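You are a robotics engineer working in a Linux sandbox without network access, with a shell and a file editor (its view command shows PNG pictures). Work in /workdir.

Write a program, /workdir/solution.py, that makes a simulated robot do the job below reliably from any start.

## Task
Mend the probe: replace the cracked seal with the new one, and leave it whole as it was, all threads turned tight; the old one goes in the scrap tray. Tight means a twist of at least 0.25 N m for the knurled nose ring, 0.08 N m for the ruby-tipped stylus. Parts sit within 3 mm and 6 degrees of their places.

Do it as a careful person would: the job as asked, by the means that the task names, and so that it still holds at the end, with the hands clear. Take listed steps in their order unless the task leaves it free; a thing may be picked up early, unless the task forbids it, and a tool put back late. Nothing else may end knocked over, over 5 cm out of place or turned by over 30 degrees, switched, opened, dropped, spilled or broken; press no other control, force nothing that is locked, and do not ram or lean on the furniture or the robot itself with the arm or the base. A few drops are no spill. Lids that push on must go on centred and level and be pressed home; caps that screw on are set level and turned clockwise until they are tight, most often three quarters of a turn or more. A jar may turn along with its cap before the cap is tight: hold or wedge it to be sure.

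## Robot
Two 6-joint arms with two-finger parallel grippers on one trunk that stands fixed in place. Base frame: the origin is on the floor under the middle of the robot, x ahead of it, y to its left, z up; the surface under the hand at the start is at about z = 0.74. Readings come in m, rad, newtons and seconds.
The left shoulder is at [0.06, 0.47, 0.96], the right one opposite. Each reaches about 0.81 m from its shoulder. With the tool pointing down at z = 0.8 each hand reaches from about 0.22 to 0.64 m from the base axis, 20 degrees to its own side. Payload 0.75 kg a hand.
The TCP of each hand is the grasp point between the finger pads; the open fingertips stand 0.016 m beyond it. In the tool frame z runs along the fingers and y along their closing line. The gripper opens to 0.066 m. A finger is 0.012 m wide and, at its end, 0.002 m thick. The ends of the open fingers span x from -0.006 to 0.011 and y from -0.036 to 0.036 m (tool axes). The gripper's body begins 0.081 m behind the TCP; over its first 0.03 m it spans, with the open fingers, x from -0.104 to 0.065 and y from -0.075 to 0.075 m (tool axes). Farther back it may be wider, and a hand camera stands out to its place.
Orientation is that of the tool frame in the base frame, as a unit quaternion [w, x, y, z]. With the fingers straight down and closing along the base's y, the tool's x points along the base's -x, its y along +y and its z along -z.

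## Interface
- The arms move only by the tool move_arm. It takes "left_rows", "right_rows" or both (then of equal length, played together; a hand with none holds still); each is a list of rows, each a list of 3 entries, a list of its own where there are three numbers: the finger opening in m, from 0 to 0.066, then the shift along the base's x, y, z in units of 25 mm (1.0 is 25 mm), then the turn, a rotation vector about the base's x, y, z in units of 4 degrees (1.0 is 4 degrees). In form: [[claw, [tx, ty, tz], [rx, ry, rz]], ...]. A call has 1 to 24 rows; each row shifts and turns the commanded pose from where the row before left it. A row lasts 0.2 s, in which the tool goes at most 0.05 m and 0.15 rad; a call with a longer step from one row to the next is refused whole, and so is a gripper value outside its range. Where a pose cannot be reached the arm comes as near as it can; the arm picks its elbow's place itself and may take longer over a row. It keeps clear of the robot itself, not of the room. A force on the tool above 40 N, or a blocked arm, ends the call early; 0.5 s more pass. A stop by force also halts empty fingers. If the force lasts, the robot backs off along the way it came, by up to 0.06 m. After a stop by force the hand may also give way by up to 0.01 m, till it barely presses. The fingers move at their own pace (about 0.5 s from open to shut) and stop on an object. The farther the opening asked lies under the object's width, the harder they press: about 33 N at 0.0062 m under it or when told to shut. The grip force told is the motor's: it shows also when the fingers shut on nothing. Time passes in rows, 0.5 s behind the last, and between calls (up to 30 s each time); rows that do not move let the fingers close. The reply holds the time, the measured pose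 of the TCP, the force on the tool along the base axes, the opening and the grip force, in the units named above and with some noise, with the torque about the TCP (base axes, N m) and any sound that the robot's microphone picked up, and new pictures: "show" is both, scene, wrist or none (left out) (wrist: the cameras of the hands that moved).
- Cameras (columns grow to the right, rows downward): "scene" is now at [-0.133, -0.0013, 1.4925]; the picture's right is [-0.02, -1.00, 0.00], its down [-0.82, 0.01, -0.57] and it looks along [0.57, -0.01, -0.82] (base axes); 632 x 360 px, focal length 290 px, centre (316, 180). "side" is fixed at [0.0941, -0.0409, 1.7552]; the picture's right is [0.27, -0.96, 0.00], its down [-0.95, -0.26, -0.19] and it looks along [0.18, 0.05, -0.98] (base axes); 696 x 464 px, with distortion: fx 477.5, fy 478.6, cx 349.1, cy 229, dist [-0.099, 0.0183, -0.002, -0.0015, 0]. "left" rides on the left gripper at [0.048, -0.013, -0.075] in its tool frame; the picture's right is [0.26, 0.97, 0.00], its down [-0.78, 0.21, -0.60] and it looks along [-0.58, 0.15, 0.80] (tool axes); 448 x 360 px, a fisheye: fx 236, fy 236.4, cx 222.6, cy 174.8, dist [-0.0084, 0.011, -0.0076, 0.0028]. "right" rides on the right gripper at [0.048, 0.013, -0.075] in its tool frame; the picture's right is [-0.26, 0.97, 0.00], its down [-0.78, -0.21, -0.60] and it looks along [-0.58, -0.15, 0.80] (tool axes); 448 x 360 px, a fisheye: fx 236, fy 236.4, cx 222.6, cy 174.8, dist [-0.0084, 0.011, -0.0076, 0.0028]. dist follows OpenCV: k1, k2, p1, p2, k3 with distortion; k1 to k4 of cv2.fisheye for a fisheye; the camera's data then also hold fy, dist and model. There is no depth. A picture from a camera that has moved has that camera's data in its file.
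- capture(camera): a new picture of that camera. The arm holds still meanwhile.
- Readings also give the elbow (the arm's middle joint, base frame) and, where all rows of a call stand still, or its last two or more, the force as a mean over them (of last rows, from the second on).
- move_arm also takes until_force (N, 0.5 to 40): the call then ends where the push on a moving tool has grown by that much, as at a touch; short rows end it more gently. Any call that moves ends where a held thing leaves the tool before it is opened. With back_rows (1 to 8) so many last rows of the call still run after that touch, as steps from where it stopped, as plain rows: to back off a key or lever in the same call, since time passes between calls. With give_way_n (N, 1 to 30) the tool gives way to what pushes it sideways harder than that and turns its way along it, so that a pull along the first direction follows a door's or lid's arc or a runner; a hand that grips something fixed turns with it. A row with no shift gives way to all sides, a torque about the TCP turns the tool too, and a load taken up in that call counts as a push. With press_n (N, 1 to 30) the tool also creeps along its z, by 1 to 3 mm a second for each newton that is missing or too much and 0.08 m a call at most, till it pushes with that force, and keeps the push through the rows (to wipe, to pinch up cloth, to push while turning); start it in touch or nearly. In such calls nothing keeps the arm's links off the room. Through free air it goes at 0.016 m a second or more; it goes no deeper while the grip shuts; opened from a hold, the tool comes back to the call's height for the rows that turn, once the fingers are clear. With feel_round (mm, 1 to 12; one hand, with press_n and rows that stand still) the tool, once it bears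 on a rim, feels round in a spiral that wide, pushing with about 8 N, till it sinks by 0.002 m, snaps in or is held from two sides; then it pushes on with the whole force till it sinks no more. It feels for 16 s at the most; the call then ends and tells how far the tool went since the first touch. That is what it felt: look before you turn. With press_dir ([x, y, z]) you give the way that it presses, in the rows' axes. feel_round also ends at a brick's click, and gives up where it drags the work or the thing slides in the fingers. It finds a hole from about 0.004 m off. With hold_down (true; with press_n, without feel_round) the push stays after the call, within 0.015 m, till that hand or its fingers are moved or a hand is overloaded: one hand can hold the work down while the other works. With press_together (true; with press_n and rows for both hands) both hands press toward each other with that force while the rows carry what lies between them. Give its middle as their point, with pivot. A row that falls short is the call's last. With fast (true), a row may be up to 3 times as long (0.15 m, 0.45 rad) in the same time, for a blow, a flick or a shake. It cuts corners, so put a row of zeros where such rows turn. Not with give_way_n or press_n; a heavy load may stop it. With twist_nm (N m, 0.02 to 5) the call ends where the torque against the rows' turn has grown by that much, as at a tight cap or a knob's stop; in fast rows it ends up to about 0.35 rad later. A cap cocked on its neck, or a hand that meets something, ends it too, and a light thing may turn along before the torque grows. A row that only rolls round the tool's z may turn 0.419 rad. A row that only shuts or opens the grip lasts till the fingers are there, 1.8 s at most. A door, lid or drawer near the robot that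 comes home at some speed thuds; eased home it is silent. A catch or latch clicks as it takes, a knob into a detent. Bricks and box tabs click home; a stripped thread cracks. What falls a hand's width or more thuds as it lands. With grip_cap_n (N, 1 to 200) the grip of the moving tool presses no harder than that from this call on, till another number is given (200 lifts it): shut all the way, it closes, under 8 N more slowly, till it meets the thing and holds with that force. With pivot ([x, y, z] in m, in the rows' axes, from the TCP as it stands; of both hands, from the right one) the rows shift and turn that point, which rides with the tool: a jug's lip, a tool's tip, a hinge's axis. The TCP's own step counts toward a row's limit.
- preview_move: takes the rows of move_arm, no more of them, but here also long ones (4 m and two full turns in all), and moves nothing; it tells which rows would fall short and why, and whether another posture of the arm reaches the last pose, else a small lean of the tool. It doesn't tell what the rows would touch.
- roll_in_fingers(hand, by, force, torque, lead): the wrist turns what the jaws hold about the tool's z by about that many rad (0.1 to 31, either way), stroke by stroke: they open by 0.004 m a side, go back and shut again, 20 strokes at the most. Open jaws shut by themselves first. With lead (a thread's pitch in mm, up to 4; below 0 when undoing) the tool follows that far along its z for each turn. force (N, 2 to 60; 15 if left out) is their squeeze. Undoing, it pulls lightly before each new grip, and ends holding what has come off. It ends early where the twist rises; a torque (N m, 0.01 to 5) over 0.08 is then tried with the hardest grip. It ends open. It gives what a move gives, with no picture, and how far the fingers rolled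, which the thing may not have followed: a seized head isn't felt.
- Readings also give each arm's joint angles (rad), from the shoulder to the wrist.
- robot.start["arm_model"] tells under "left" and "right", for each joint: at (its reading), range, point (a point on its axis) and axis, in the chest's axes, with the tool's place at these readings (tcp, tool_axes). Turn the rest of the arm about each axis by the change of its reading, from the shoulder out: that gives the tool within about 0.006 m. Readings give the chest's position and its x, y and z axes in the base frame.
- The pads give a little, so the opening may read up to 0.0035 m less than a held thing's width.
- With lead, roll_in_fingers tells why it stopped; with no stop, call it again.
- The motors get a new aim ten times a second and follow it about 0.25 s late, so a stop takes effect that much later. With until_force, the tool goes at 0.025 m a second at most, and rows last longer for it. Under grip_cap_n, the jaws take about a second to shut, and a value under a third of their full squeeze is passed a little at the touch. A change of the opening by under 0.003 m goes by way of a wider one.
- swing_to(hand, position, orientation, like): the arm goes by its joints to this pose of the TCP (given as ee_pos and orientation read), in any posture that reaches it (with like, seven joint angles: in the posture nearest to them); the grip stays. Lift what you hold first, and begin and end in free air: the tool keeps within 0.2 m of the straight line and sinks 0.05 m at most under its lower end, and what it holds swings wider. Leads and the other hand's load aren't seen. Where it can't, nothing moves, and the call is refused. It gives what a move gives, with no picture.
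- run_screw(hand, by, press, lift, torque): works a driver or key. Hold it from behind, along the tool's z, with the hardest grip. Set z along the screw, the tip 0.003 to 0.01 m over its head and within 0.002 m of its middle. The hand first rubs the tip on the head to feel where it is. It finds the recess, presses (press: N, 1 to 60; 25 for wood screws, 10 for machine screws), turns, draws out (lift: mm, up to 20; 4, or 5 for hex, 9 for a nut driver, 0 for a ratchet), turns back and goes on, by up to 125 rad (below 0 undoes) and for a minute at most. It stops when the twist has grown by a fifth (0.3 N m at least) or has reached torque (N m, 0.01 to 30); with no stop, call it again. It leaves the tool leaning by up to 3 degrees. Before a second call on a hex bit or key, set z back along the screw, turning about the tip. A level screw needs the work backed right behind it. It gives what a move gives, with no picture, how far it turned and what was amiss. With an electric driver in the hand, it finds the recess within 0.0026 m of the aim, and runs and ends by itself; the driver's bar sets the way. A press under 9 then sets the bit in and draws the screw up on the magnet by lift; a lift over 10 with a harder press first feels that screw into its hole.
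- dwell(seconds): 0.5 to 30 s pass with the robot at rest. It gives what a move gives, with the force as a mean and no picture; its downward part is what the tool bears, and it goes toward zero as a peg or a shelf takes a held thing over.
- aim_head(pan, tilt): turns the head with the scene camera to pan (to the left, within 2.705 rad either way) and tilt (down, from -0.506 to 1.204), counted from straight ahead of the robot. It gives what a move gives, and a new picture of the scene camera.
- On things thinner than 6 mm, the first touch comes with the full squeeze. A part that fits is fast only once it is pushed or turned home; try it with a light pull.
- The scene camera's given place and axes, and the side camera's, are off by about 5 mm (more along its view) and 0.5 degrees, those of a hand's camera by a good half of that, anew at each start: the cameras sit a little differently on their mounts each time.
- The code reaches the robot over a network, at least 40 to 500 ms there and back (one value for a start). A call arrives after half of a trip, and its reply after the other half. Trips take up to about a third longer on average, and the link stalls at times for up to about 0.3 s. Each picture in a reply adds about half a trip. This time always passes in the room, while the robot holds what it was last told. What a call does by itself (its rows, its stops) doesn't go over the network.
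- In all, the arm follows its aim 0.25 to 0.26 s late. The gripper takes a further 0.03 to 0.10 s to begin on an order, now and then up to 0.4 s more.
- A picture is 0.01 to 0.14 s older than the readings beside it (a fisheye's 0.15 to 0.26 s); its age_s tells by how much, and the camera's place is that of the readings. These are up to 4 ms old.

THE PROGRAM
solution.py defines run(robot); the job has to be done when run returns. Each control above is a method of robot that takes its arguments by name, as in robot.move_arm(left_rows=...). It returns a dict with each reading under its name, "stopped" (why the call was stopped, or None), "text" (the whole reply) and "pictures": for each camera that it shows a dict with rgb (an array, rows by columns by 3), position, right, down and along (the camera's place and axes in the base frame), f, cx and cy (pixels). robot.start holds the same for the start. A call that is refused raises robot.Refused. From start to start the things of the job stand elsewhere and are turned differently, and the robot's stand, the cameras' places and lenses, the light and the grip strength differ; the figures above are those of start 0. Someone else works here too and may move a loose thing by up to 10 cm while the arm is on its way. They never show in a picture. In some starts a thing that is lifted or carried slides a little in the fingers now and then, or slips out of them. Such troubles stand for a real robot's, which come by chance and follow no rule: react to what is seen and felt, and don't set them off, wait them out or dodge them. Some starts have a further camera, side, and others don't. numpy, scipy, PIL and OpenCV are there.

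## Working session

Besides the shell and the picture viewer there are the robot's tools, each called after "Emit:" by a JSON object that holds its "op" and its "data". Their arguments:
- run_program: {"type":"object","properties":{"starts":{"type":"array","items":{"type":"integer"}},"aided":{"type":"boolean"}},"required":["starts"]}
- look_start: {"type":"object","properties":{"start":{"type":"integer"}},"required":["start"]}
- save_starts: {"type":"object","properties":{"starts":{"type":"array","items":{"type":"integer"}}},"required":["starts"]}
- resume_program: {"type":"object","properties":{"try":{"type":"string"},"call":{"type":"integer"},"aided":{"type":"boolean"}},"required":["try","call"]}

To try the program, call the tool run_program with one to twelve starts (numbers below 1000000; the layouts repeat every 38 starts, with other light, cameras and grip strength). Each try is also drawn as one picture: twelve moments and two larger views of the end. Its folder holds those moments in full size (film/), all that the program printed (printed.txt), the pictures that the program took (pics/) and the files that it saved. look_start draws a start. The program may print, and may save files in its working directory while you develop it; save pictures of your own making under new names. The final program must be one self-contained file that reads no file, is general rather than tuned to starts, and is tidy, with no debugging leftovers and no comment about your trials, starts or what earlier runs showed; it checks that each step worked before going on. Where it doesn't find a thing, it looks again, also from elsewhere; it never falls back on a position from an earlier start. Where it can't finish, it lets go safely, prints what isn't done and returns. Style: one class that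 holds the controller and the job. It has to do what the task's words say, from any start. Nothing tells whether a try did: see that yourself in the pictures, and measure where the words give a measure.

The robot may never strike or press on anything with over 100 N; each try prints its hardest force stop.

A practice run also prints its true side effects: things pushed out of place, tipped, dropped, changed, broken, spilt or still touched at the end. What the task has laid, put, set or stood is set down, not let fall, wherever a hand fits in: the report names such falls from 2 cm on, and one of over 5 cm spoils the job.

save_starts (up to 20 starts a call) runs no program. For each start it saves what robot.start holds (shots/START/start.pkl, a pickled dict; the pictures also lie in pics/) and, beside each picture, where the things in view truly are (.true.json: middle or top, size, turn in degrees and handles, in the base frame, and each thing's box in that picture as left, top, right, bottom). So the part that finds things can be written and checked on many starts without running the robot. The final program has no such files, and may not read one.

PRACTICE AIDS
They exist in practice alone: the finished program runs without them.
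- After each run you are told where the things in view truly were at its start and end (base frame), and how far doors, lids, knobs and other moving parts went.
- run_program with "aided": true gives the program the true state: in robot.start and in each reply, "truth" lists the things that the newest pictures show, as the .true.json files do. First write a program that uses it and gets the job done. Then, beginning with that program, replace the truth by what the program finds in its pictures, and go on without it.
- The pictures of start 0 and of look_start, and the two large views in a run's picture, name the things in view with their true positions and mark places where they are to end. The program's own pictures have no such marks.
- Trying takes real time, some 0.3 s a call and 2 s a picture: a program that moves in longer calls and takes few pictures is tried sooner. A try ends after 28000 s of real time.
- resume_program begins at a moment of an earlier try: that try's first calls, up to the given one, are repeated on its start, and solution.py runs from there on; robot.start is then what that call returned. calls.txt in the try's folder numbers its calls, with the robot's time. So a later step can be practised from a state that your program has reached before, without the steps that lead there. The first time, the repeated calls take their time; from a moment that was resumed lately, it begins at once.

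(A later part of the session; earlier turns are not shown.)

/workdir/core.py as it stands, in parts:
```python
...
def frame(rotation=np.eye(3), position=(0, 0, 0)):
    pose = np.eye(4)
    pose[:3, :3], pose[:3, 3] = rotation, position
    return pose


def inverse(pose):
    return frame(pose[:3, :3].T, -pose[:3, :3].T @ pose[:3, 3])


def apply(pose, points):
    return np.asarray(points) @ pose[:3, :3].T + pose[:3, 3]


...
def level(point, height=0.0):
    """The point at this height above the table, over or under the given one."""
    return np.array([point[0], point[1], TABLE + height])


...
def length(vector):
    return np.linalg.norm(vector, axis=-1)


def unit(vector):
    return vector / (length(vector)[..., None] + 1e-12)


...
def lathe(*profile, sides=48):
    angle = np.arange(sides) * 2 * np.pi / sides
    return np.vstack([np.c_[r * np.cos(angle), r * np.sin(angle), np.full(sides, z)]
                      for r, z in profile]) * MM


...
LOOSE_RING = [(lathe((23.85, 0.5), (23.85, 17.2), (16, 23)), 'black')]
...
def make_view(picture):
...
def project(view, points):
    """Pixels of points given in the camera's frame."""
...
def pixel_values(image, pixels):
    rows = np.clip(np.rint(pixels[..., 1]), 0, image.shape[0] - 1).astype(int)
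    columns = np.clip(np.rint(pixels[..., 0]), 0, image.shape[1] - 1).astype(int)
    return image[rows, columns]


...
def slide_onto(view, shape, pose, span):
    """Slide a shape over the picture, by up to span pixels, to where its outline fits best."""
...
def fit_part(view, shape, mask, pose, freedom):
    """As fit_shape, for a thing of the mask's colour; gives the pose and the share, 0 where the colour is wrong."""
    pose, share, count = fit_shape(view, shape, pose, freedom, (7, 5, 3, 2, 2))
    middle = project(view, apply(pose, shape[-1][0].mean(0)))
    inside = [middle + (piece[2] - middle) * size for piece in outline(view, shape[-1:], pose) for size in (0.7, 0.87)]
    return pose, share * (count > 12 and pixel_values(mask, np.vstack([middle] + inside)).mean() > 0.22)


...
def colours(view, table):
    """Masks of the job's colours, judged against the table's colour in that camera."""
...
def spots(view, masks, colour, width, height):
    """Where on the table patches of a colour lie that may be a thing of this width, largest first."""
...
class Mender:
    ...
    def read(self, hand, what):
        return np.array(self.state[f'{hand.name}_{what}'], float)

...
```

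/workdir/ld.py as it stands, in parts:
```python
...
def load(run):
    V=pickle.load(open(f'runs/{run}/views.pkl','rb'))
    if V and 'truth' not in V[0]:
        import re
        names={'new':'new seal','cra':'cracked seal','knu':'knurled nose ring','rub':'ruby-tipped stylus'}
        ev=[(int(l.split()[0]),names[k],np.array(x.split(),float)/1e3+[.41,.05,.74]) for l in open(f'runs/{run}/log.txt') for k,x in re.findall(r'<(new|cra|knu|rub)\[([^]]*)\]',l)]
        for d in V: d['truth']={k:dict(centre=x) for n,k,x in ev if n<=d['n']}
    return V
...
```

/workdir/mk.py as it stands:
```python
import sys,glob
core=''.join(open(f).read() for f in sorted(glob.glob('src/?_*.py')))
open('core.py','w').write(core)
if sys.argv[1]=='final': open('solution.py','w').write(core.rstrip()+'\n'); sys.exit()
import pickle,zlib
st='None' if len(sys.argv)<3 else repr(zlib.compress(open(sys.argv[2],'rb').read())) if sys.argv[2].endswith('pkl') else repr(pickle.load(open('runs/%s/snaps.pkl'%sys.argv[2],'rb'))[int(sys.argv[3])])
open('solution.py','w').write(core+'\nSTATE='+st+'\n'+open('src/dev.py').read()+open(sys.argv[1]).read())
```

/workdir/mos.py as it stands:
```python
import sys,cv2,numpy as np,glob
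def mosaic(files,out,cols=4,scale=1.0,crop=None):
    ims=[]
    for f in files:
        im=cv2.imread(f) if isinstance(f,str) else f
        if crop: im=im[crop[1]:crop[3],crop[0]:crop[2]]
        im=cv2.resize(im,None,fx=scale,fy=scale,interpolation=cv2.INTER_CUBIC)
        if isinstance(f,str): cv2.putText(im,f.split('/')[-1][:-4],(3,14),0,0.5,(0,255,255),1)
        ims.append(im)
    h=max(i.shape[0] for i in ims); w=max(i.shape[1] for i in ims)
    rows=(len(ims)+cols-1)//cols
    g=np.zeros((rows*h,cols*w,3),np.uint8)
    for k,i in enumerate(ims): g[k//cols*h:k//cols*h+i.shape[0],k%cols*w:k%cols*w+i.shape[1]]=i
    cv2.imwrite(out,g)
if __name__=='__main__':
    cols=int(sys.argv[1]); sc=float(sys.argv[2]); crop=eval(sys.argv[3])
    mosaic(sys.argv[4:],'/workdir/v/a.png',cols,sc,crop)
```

Emit:
{"op": "resume_program", "data": {"try": "048_start2036", "call": 214, "aided": true}}

```text
start 2036: the program ran to its end; ended at 354 s after 0 calls; force stops 0; side effects: tp seal old is still touched; picture: runs/052_start2036/film.png
truly, at the start (base frame, m): new seal middle [0.26, 0.105, 0.745], turned -29.0 degrees; knurled nose ring middle [0.36, 0.0, 0.837], turned -90.0 degrees; ruby-tipped stylus middle [0.36, 0.0, 0.876], turned -90.0 degrees; scrap top [0.275, -0.133, 0.744], turned -107.0 degrees; scrap tray middle [0.275, -0.133, 0.754], turned -107.0 degrees; leaflet middle [0.611, -0.084, 0.873], turned -86.0 degrees
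truly, at the end (base frame, m): new seal middle [0.26, 0.105, 0.745], turned -29.0 degrees; knurled nose ring middle [0.327, 0.145, 0.752], turned -92.0 degrees; ruby-tipped stylus middle [0.402, 0.117, 0.765], turned -132.0 degrees; cracked seal middle [0.277, -0.133, 0.753], turned 92.0 degrees; scrap top [0.275, -0.132, 0.744], turned -107.0 degrees; scrap tray middle [0.275, -0.132, 0.754], turned -107.0 degrees; leaflet middle [0.611, -0.084, 0.873], turned -86.0 degrees
t: 353.4
right_ee_pos: [0.2798, -0.1334, 0.7673]
right_orientation: [-0.003, 0.089, 0.996, 0.013]
right_wrist_force: [0.6, 0.0, 9.4]
right_ft_torque: [-0.11, 0.06, -0.08]
right_finger_gap: 0.0301
right_finger_force: 33.3
right_joint angles: [0.983, 0.517, 0.0, 1.901, 0.03, 0.707, 1.138]
right_elbow: [0.171, -0.304, 1.192]
right joints allow a turn about the tool's z of: [1.92, -4.189]
```

```bash
cd /workdir && python3 mk.py final && cmp solution.py final_047.py && echo same
```

```text
same
```

```bash
cd /workdir && cat > solution.py <<'E'
def run(robot):
    print('\n'.join(l for l in robot.start['text'].split('\n') if not l.startswith(('left', 'chest', 'head'))))
E
```

```text
(no output)
```

Emit:
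{"op": "resume_program", "data": {"try": "048_start2029", "call": 189, "aided": true}}

```text
start 2029: the program ran to its end; ended at 289 s after 0 calls; force stops 0; side effects: none; picture: runs/053_start2029/film.png
truly, at the start (base frame, m): new seal middle [0.506, 0.023, 0.745], turned -59.0 degrees; knurled nose ring middle [0.46, 0.1, 0.837], turned -90.0 degrees; ruby-tipped stylus middle [0.46, 0.1, 0.876], turned -90.0 degrees; scrap top [0.323, -0.055, 0.744], turned -75.0 degrees; scrap tray middle [0.323, -0.055, 0.754], turned -75.0 degrees
truly, at the end (base frame, m): new seal middle [0.506, 0.023, 0.745], turned -59.0 degrees; knurled nose ring middle [0.338, 0.098, 0.752], turned -105.0 degrees; ruby-tipped stylus middle [0.459, 0.221, 0.765], turned -139.0 degrees; cracked seal middle [0.323, -0.056, 0.749], turned -29.0 degrees; scrap top [0.323, -0.055, 0.744], turned -75.0 degrees; leaflet middle [0.708, 0.038, 0.873], turned -97.0 degrees; scrap tray middle [0.323, -0.055, 0.754], turned -75.0 degrees
t: 288.7
right_ee_pos: [0.5143, 0.0209, 0.7865]
right_orientation: [-0.221, 0.703, -0.632, -0.24]
right_wrist_force: [-24.7, -20.1, 9.4]
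right_ft_torque: [0.06, -0.11, -0.03]
right_finger_gap: 0.052
right_finger_force: 0.1
right_joint angles: [0.668, 1.208, 0.0, 0.588, 0.642, 1.045, -1.255]
right_elbow: [0.2971, -0.283, 1.011]
right joints allow a turn about the tool's z of: [0.0, 0.0]
```

Emit:
{"op": "resume_program", "data": {"try": "048_start2036", "call": 179, "aided": true}}

```text
start 2036: the program ran to its end; ended at 306 s after 0 calls; force stops 0; side effects: none; picture: runs/054_start2036/film.png
truly, at the start (base frame, m): new seal middle [0.26, 0.105, 0.745], turned -29.0 degrees; knurled nose ring middle [0.36, 0.0, 0.837], turned -90.0 degrees; ruby-tipped stylus middle [0.36, 0.0, 0.876], turned -90.0 degrees; scrap top [0.275, -0.133, 0.744], turned -107.0 degrees; scrap tray middle [0.275, -0.133, 0.754], turned -107.0 degrees; leaflet middle [0.611, -0.084, 0.873], turned -86.0 degrees
truly, at the end (base frame, m): new seal middle [0.26, 0.105, 0.745], turned -29.0 degrees; knurled nose ring middle [0.327, 0.145, 0.752], turned -92.0 degrees; ruby-tipped stylus middle [0.402, 0.117, 0.765], turned -132.0 degrees; cracked seal middle [0.267, 0.027, 0.745], turned 133.0 degrees; scrap top [0.275, -0.133, 0.744], turned -107.0 degrees; scrap tray middle [0.275, -0.133, 0.754], turned -107.0 degrees; leaflet middle [0.611, -0.084, 0.873], turned -86.0 degrees
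t: 305.9
right_ee_pos: [0.2598, 0.032, 0.7564]
right_orientation: [-0.002, 0.983, -0.175, 0.053]
right_wrist_force: [-3.3, -5.9, 3.2]
right_ft_torque: [0.03, -0.05, 0.06]
right_finger_gap: 0.0519
right_finger_force: 0.1
right_joint angles: [1.23, 0.904, 0.0, 1.168, -0.12, 1.052, -1.501]
right_elbow: [0.151, -0.213, 1.099]
right joints allow a turn about the tool's z of: [4.538, -1.571]
```

```bash
cd /workdir && python3 mk.py final && cmp solution.py final_047.py && echo same
```

```text
same
```

Emit:
{"op": "run_program", "data": {"starts": [2050,2051,31417,58203,104729,271828,333001,480917,612345,707107,866025,999331]}}

```text
start 2050: the program ran to its end; ended at 539 s after 399 calls; force stops 0; side effects: none; picture: runs/055_start2050/film.png
truly, at the start (base frame, m): new seal middle [0.302, 0.107, 0.745], turned 5.0 degrees; knurled nose ring middle [0.46, 0.1, 0.837], turned -90.0 degrees; ruby-tipped stylus middle [0.46, 0.1, 0.876], turned -90.0 degrees; scrap top [0.402, -0.119, 0.744], turned -61.0 degrees; scrap tray middle [0.402, -0.119, 0.754], turned -61.0 degrees
truly, at the end (base frame, m): new seal middle [0.46, 0.1, 0.839], turned 16.0 degrees; knurled nose ring middle [0.46, 0.1, 0.837], turned 43.0 degrees; ruby-tipped stylus middle [0.46, 0.1, 0.876], turned 6.0 degrees; cracked seal middle [0.403, -0.119, 0.749], turned -148.0 degrees; scrap top [0.402, -0.119, 0.744], turned -61.0 degrees; bearing block middle [0.33, -0.73, 0.753], turned -82.0 degrees
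The probe is mended.

start 2051: the program ran to its end; ended at 519 s after 400 calls; force stops 0; side effects: none; picture: runs/055_start2051/film.png
truly, at the start (base frame, m): new seal middle [0.382, 0.106, 0.745], turned 43.0 degrees; knurled nose ring middle [0.36, 0.0, 0.837], turned -90.0 degrees; ruby-tipped stylus middle [0.36, 0.0, 0.876], turned -90.0 degrees; scrap top [0.27, -0.25, 0.744], turned -100.0 degrees; scrap tray middle [0.27, -0.25, 0.754], turned -100.0 degrees; leaflet middle [0.62, 0.056, 0.873], turned -87.0 degrees
truly, at the end (base frame, m): new seal middle [0.36, 0.0, 0.839], turned -73.0 degrees; knurled nose ring middle [0.36, 0.0, 0.837], turned 47.0 degrees; ruby-tipped stylus middle [0.36, 0.0, 0.876], turned 9.0 degrees; cracked seal middle [0.271, -0.25, 0.749], turned 45.0 degrees; scrap top [0.27, -0.25, 0.744], turned -100.0 degrees; scrap tray middle [0.27, -0.25, 0.754], turned -100.0 degrees; bearing block middle [0.23, -0.83, 0.753], turned -82.0 degrees
The probe is mended.

start 31417: the program ran to its end; ended at 612 s after 418 calls; force stops 0; side effects: none; picture: runs/055_start31417/film.png
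truly, at the start (base frame, m): new seal middle [0.359, 0.275, 0.745], turned 35.0 degrees; knurled nose ring middle [0.325, 0.184, 0.837], turned -45.0 degrees; ruby-tipped stylus middle [0.325, 0.184, 0.876], turned -45.0 degrees; scrap top [0.438, -0.105, 0.744], turned -15.0 degrees; leaflet middle [0.494, 0.365, 0.873], turned -41.0 degrees; scrap tray middle [0.438, -0.105, 0.754], turned -15.0 degrees
truly, at the end (base frame, m): new seal middle [0.325, 0.184, 0.839], turned 69.0 degrees; knurled nose ring middle [0.325, 0.184, 0.837], turned 56.0 degrees; ruby-tipped stylus middle [0.325, 0.184, 0.876], turned 56.0 degrees; cracked seal middle [0.438, -0.105, 0.749], turned -63.0 degrees; scrap top [0.438, -0.105, 0.744], turned -15.0 degrees; leaflet middle [0.494, 0.365, 0.873], turned -41.0 degrees
The probe is mended.

start 58203: the program ran to its end; ended at 639 s after 396 calls; force stops 0; side effects: none; picture: runs/055_start58203/film.png
truly, at the start (base frame, m): new seal middle [0.456, 0.21, 0.745], turned -70.0 degrees; knurled nose ring middle [0.46, 0.1, 0.837], turned -90.0 degrees; ruby-tipped stylus middle [0.46, 0.1, 0.876], turned -90.0 degrees; scrap top [0.352, -0.113, 0.744], turned -113.0 degrees; scrap tray middle [0.352, -0.113, 0.754], turned -113.0 degrees
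truly, at the end (base frame, m): new seal middle [0.46, 0.1, 0.839], turned 171.0 degrees; knurled nose ring middle [0.46, 0.1, 0.837], turned 40.0 degrees; ruby-tipped stylus middle [0.46, 0.1, 0.876], turned 8.0 degrees; cracked seal middle [0.354, -0.112, 0.749], turned 111.0 degrees; scrap top [0.353, -0.113, 0.744], turned -113.0 degrees; bearing block middle [0.33, -0.73, 0.753], turned -82.0 degrees
The probe is mended.

start 104729: the program ran to its end; ended at 512 s after 387 calls; force stops 0; side effects: none; picture: runs/055_start104729/film.png
truly, at the start (base frame, m): new seal middle [0.326, 0.215, 0.745], turned -156.0 degrees; knurled nose ring middle [0.41, 0.05, 0.837], turned -90.0 degrees; ruby-tipped stylus middle [0.41, 0.05, 0.876], turned -90.0 degrees; scrap top [0.432, -0.242, 0.744], turned -66.0 degrees; leaflet middle [0.552, 0.184, 0.873], turned -89.0 degrees; scrap tray middle [0.432, -0.242, 0.754], turned -66.0 degrees
truly, at the end (base frame, m): new seal middle [0.41, 0.051, 0.839], turned -162.0 degrees; knurled nose ring middle [0.41, 0.05, 0.837], turned 46.0 degrees; ruby-tipped stylus middle [0.41, 0.05, 0.876], turned 0.0 degrees; cracked seal middle [0.433, -0.24, 0.749], turned -145.0 degrees; scrap top [0.434, -0.241, 0.744], turned -66.0 degrees; bearing block middle [0.28, -0.78, 0.753], turned -82.0 degrees
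The probe is mended.

start 271828: the program ran to its end; ended at 624 s after 392 calls; force stops 0; side effects: none; picture: runs/055_start271828/film.png
truly, at the start (base frame, m): new seal middle [0.511, 0.305, 0.745], turned -32.0 degrees; knurled nose ring middle [0.41, 0.05, 0.837], turned -90.0 degrees; ruby-tipped stylus middle [0.41, 0.05, 0.876], turned -90.0 degrees; scrap top [0.348, -0.267, 0.744], turned -123.0 degrees; scrap tray middle [0.348, -0.267, 0.754], turned -123.0 degrees; leaflet middle [0.621, -0.078, 0.873], turned -81.0 degrees
truly, at the end (base frame, m): new seal middle [0.41, 0.05, 0.839], turned -64.0 degrees; knurled nose ring middle [0.41, 0.05, 0.837], turned 48.0 degrees; ruby-tipped stylus middle [0.41, 0.05, 0.876], turned 1.0 degrees; cracked seal middle [0.35, -0.265, 0.749], turned -169.0 degrees; scrap top [0.349, -0.267, 0.744], turned -123.0 degrees; bearing block middle [0.28, -0.78, 0.753], turned -82.0 degrees; scrap tray middle [0.349, -0.267, 0.754], turned -123.0 degrees; flanged bush middle [0.38, -0.8, 0.755], turned -90.0 degrees
Mishap: the cracked seal is not where it was.
The probe is mended.

start 333001: the program ran to its end; ended at 545 s after 405 calls; force stops 0; side effects: none; picture: runs/055_start333001/film.png
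truly, at the start (base frame, m): new seal middle [0.274, -0.04, 0.745], turned 75.0 degrees; knurled nose ring middle [0.36, 0.05, 0.837], turned -90.0 degrees; ruby-tipped stylus middle [0.36, 0.05, 0.876], turned -90.0 degrees; scrap top [0.273, -0.219, 0.744], turned -127.0 degrees; scrap tray middle [0.273, -0.219, 0.754], turned -127.0 degrees; leaflet middle [0.598, -0.069, 0.873], turned -101.0 degrees
truly, at the end (base frame, m): new seal middle [0.36, 0.05, 0.839], turned 107.0 degrees; knurled nose ring middle [0.36, 0.05, 0.837], turned 97.0 degrees; ruby-tipped stylus middle [0.36, 0.05, 0.876], turned -30.0 degrees; cracked seal middle [0.273, -0.22, 0.749], turned -2.0 degrees; scrap top [0.273, -0.219, 0.744], turned -127.0 degrees; bearing block middle [0.23, -0.78, 0.753], turned -82.0 degrees; scrap tray middle [0.273, -0.219, 0.754], turned -127.0 degrees; flanged bush middle [0.33, -0.8, 0.755], turned -90.0 degrees
Mishap: the nose ring is not where it was.
The probe is mended.

start 480917: the program ran to its end; ended at 1312 s after 663 calls; force stops 0; side effects: none; picture: runs/055_start480917/film.png
truly, at the start (base frame, m): new seal middle [0.229, 0.119, 0.745], turned -113.0 degrees; knurled nose ring middle [0.41, -0.05, 0.837], turned -90.0 degrees; ruby-tipped stylus middle [0.41, -0.05, 0.876], turned -90.0 degrees; scrap top [0.42, -0.306, 0.744], turned -58.0 degrees; scrap tray middle [0.42, -0.306, 0.754], turned -58.0 degrees; leaflet middle [0.661, -0.098, 0.873], turned -84.0 degrees
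truly, at the end (base frame, m): 
Mishap: the nose ring slipped.
Mishap: the nose ring does not go on.
Mishap: the nose ring does not go on.
Mishap: the nose ring does not go on.
Mishap: the nose ring does not go on.
Mishap: the nose ring does not go on.
Mishap: the nose ring does not go on.
Mishap: the nose ring does not go on.
Not done: screw the nose ring tight; screw the stylus tight.

start 612345: the program ran to its end; ended at 588 s after 422 calls; force stops 0; side effects: none; picture: runs/055_start612345/film.png
truly, at the start (base frame, m): new seal middle [0.373, 0.234, 0.745], turned 57.0 degrees; knurled nose ring middle [0.325, 0.184, 0.837], turned -45.0 degrees; ruby-tipped stylus middle [0.325, 0.184, 0.876], turned -45.0 degrees; scrap top [0.494, -0.025, 0.744], turned -40.0 degrees; leaflet middle [0.602, 0.313, 0.873], turned -58.0 degrees; scrap tray middle [0.494, -0.025, 0.754], turned -40.0 degrees
truly, at the end (base frame, m): new seal middle [0.325, 0.183, 0.839], turned -32.0 degrees; knurled nose ring middle [0.325, 0.184, 0.837], turned 90.0 degrees; ruby-tipped stylus middle [0.325, 0.184, 0.876], turned 39.0 degrees; cracked seal middle [0.494, -0.024, 0.749], turned -120.0 degrees; scrap top [0.491, -0.027, 0.744], turned -40.0 degrees
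The probe is mended.

start 707107: the program ran to its end; ended at 555 s after 388 calls; force stops 0; side effects: none; picture: runs/055_start707107/film.png
truly, at the start (base frame, m): new seal middle [0.363, 0.283, 0.745], turned 21.0 degrees; knurled nose ring middle [0.41, 0.15, 0.837], turned -90.0 degrees; ruby-tipped stylus middle [0.41, 0.15, 0.876], turned -90.0 degrees; scrap top [0.305, -0.147, 0.744], turned -116.0 degrees; scrap tray middle [0.305, -0.147, 0.754], turned -116.0 degrees
truly, at the end (base frame, m): new seal middle [0.41, 0.15, 0.839], turned 1.0 degrees; knurled nose ring middle [0.41, 0.15, 0.837], turned 42.0 degrees; ruby-tipped stylus middle [0.41, 0.15, 0.876], turned 7.0 degrees; cracked seal middle [0.305, -0.147, 0.749], turned 166.0 degrees; scrap top [0.305, -0.147, 0.744], turned -116.0 degrees; bearing block middle [0.28, -0.68, 0.753], turned -82.0 degrees; flanged bush middle [0.38, -0.7, 0.755], turned -90.0 degrees; spacer box middle [0.48, -0.68, 0.755], turned -96.0 degrees
Mishap: the new seal is not where it was.
The probe is mended.

start 866025: the program ran to its end; ended at 602 s after 405 calls; force stops 0; side effects: none; picture: runs/055_start866025/film.png
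truly, at the start (base frame, m): new seal middle [0.301, 0.105, 0.745], turned 137.0 degrees; knurled nose ring middle [0.46, 0.1, 0.837], turned -90.0 degrees; ruby-tipped stylus middle [0.46, 0.1, 0.876], turned -90.0 degrees; scrap top [0.419, -0.2, 0.744], turned -103.0 degrees; scrap tray middle [0.419, -0.2, 0.754], turned -103.0 degrees; leaflet middle [0.635, 0.046, 0.873], turned -91.0 degrees
truly, at the end (base frame, m): new seal middle [0.46, 0.1, 0.839], turned 150.0 degrees; knurled nose ring middle [0.46, 0.1, 0.837], turned 35.0 degrees; ruby-tipped stylus middle [0.46, 0.1, 0.876], turned 6.0 degrees; cracked seal middle [0.421, -0.199, 0.749], turned 172.0 degrees; scrap top [0.419, -0.2, 0.744], turned -103.0 degrees; bearing block middle [0.33, -0.73, 0.753], turned -82.0 degrees
Mishap: the cracked seal is not where it was.
The probe is mended.

start 999331: the program ran to its end; ended at 546 s after 403 calls; force stops 0; side effects: none; picture: runs/055_start999331/film.png
truly, at the start (base frame, m): new seal middle [0.274, -0.04, 0.745], turned 75.0 degrees; knurled nose ring middle [0.36, 0.05, 0.837], turned -90.0 degrees; ruby-tipped stylus middle [0.36, 0.05, 0.876], turned -90.0 degrees; scrap top [0.273, -0.219, 0.744], turned -127.0 degrees; scrap tray middle [0.273, -0.219, 0.754], turned -127.0 degrees; leaflet middle [0.598, -0.069, 0.873], turned -101.0 degrees
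truly, at the end (base frame, m): new seal middle [0.36, 0.05, 0.839], turned 109.0 degrees; knurled nose ring middle [0.36, 0.05, 0.837], turned -17.0 degrees; ruby-tipped stylus middle [0.36, 0.05, 0.876], turned -5.0 degrees; cracked seal middle [0.269, -0.224, 0.749], turned 68.0 degrees; scrap top [0.267, -0.226, 0.744], turned -127.0 degrees; bearing block middle [0.23, -0.78, 0.753], turned -82.0 degrees; scrap tray middle [0.267, -0.226, 0.754], turned -127.0 degrees; flanged bush middle [0.33, -0.8, 0.755], turned -90.0 degrees
Mishap: the nose ring slipped.
The probe is mended.
```

```bash
cd /workdir; r=055_start480917; ls runs/$r/pics | grep png | sed 's/.png//; s/_left/l/; s/_right/r/; s/_scene/s/' | awk 'NR>4{n=substr($1,1,3)+0; printf "%s(%d) ",$1,n-(NR-4)}' | cut -c1-1100; ls runs/$r/pics | grep 000
```

```text
006s(5) 010l(8) 011l(8) 019r(15) 020r(15) 023r(17) 028r(21) 030r(22) 033r(24) 079r(69) 084r(73) 086r(74) 096r(83) 102r(88) 104r(89) 106r(90) 139r(122) 142r(124) 143r(124) 146r(126) 154r(133) 158r(136) 160r(137) 162r(138) 174r(149) 178r(152) 180r(153) 182r(154) 194r(165) 195r(165) 202l(171) 205l(173) 207l(174) 209l(175) 211l(176) 215l(179) 218l(181) 219l(181) 220l(181) 222l(182) 237l(196) 242l(200) 247r(204) 250r(206) 254r(209) 257r(211) 261r(214) 266r(218) 293r(244) 296r(246) 298r(247) 301r(249) 303r(250) 305r(251) 311r(256) 313r(257) 317r(260) 319r(261) 325r(266) 329r(269) 331r(270) 332r(270) 335r(272) 342r(278) 346r(281) 349r(283) 351r(284) 354r(286) 362r(293) 370r(300) 372r(301) 389r(317) 392r(319) 393r(319) 396r(321) 404r(328) 408r(331) 411r(333) 413r(334) 415r(335) 418r(337) 423r(341) 425r(342) 442r(358) 445r(360) 446r(360) 448r(361) 457r(369) 461r(372) 464r(374) 468r(377) 470r(378) 474r(381) 480r(386) 483r(388) 498r(402) 502r(405) 503r(405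) 505r(406) 512r(412) 516r(415) 519r(417) 521r(418) 523r(419) 525r(420) 531r(425) 534r(427) 549r(441) 552r(443) 553r(443) 555r(444) 564r(452)
000_left.json
000_left.png
000_right.json
000_right.png
000_scene.json
000_scene.png
000_side.json
000_side.png
```

```bash
cd /workdir && python3 - <<'E'
import cv2
from mos import mosaic
ims=[]
for f in (305,311,313,317,319,325,331,335,342,349,354,370):
    im=cv2.imread('runs/055_start480917/pics/%d_right.png'%f); cv2.putText(im,str(f),(3,14),0,0.5,(0,255,255),1); ims.append(im)
mosaic(ims,'v/a.png',4)
E
```

```text
(no output)
```

View /workdir/v/a.png

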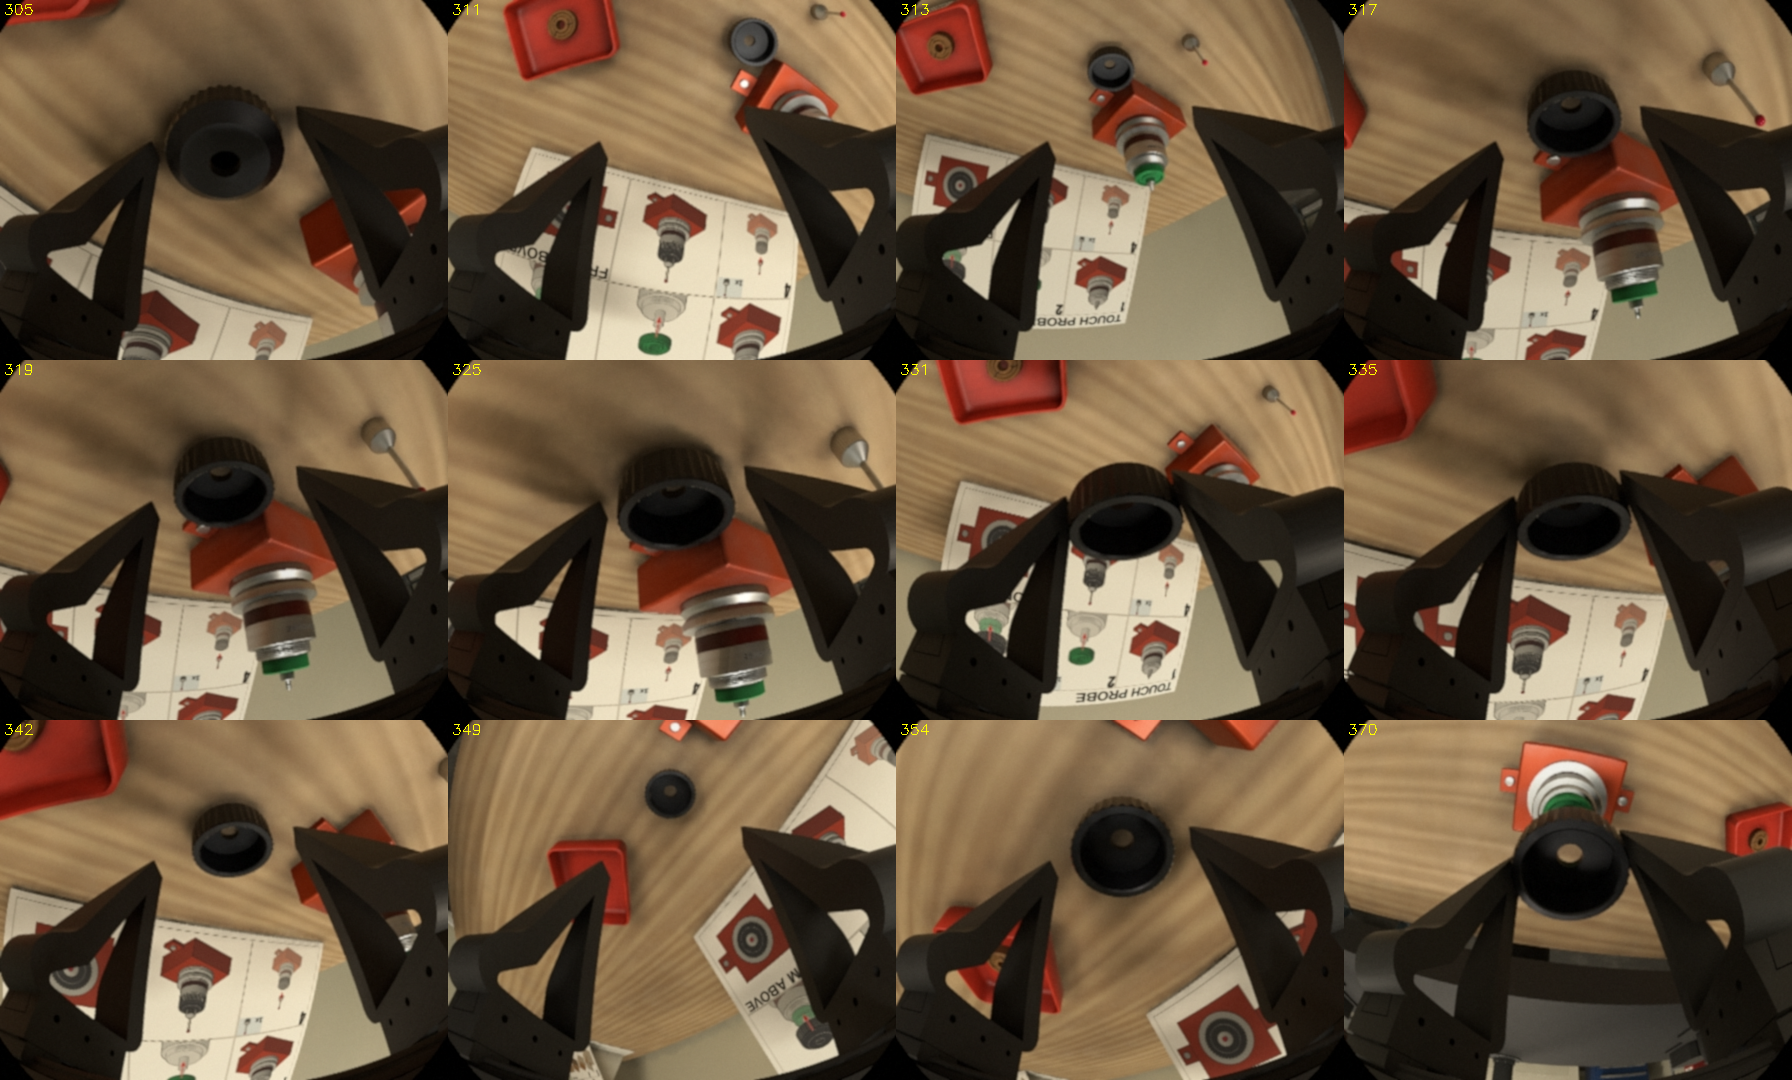

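```bash
cd /workdir && cp -r src src_047 && cat > up1.py <<'E'
import pickle,glob,json,cv2,re,sys,numpy as np
from multiprocessing import Pool
from core import *
cv2.setNumThreads(1)
def best(view,table,extra=()):
    masks=colours(view,table)
    guesses=[inverse(view.pose)@frame(position=p) for p in list(spots(view,masks,'black',.048,.015)[:3])+list(extra)]
    guesses+=[slide_onto(view,LOOSE_RING,g,24) for g in guesses]
    fits=[fit_part(view,LOOSE_RING,masks['black'],g,[0.01,0.01,0.005,0.005,0.005,0]) for g in guesses]
    if not fits: return
    seen,share=max(fits,key=lambda f:f[1])
    if share<0.45: return
    tint=np.log((view.rgb+4)/(table+4)); 
    def at(r,z): 
        t=np.median(pixel_values(tint,project(view,apply(seen,lathe(*[(q,z) for q in r],sides=12)))),0); return np.array([t[0]-t[2],t[1]])
    ang=np.degrees(np.arccos(-unit(seen[:3,3])@seen[:3,2]))
    return np.r_[ang,length(seen[:3,3])*1e3,at((1,2),-3.5),at((9,11),-3.5)]
def up(r):
    L=open(r+'/log.txt').read(); ns={int(n) for n in re.findall(r'(\d+) SIGHT_PART True nose ring',L)}; out=[]
    for v in pickle.load(open(r+'/views.pkl','rb')):
        if v['n'] in ns and not v['load']:
            view=make_view(dict(rgb=v['rgb'],right=v['pose'][:3,0],down=v['pose'][:3,1],along=v['pose'][:3,2],position=v['pose'][:3,3],f=v['focal'][0],fy=v['focal'][1],cx=v['centre'][0],cy=v['centre'][1],model='fisheye',dist=v['lens'][:-1][::-1]))
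            view.hidden=np.unpackbits(v['hidden'])[:view.hidden.size].reshape(view.hidden.shape)>0
            b=best(view,v['table'],[level(v['truth']['knurled nose ring']['centre'])])
            if b is not None: out.append(b)
    return out
if __name__=='__main__':
    np.set_printoptions(precision=2,suppress=True,linewidth=160)
    with Pool(4) as P: U=np.array(sum(P.map(up,sorted(glob.glob('runs/04[3-6]*'))),[]))
    pickle.dump(U,open('up1.pkl','wb'))
    for a,b in ((0,20),(20,30),(30,36),(36,42),(42,90)):
        m=(U[:,0]>=a)&(U[:,0]<b)
        if m.any(): print(a,b,m.sum(),'hue',np.percentile(U[m,2],[0,50,99,100]),'hue-rim',np.percentile(U[m,2]-U[m,4],[0,50,100]),'light-rim',np.percentile(U[m,3]-U[m,5],[0,50,100]))
    table=None
    for n in (311,313,317,319,342,346,349,351,354,362,404,408,411,413,415,418):
        f='runs/055_start480917/pics/%d_right'%n; j=json.load(open(f+'.json')); j['rgb']=cv2.imread(f+'.png')[...,::-1]
        view=make_view(j); table=np.median(view.rgb[40:140,200:260].reshape(-1,3),0) if table is None else table
        print(n,best(view,table))
E
python3 up1.py; python3 - <<'E'
import pickle
s=pickle.load(open('/workdir/shots/0/start.pkl','rb')); m=s['arm_model']['right']
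print(m['range']); print(m['point'])
E
```

```text
0 20 166 hue [-0.5  -0.42 -0.2  -0.17] hue-rim [-0.15  0.02  0.33] light-rim [-1.19 -0.13  0.37]
20 30 139 hue [-0.51 -0.4  -0.24 -0.24] hue-rim [-0.16  0.01  0.1 ] light-rim [-0.52 -0.08  0.38]
30 36 2 hue [-0.45 -0.36 -0.28 -0.28] hue-rim [-0.06 -0.04 -0.01] light-rim [-0.11 -0.06 -0.02]
311 [ 18.61 268.35  -0.17  -0.49  -0.5   -0.54]
313 [ 28.11 256.57  -0.38  -0.67  -0.4   -0.83]
317 [ 38.61 132.95  -0.07  -1.11  -0.49  -1.51]
319 [ 41.08 124.73  -0.1   -1.11  -0.46  -1.61]
342 [ 40.73 152.94  -0.09  -0.7   -0.48  -1.39]
346 [ 15.08 252.53  -0.15  -0.56  -0.51  -0.64]
349 [ 10.54 245.31  -0.09  -0.83  -0.44  -1.47]
351 [ 19.   147.51  -0.02  -1.13  -0.44  -1.76]
354 [ 22.61 124.16  -0.03  -1.1   -0.4   -1.92]
362 [ 26.23 106.31  -0.02  -1.17  -0.37  -2.08]
404 [ 19.23 147.53  -0.13  -0.77  -0.51  -0.94]
408 [ 14.46 263.22  -0.18  -0.55  -0.5   -0.6 ]
411 [ 10.1  244.5   -0.13  -0.77  -0.47  -1.16]
413 [ 19.19 147.96  -0.07  -1.02  -0.45  -1.64]
415 [ 22.64 124.14  -0.06  -0.89  -0.45  -1.58]
418 [ 25.86 109.12  -0.04  -1.03  -0.44  -1.79]
[[-3.05433, 3.05433], [-1.81514, 1.22173], [0.0, 0.0], [0.03491, 3.10669], [-3.05433, 3.05433], [-1.8326, 2.19911], [-3.05433, 3.05433]]
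[[0.06, -0.47, -0.048], [0.06, -0.47, 0.0], [0.06, -0.47, 0.0], [0.1285, -0.3873, 0.2864], [0.2537, -0.2362, 0.3247], [0.3163, -0.1606, 0.3439], [0.3149, -0.1621, 0.2392]]
```

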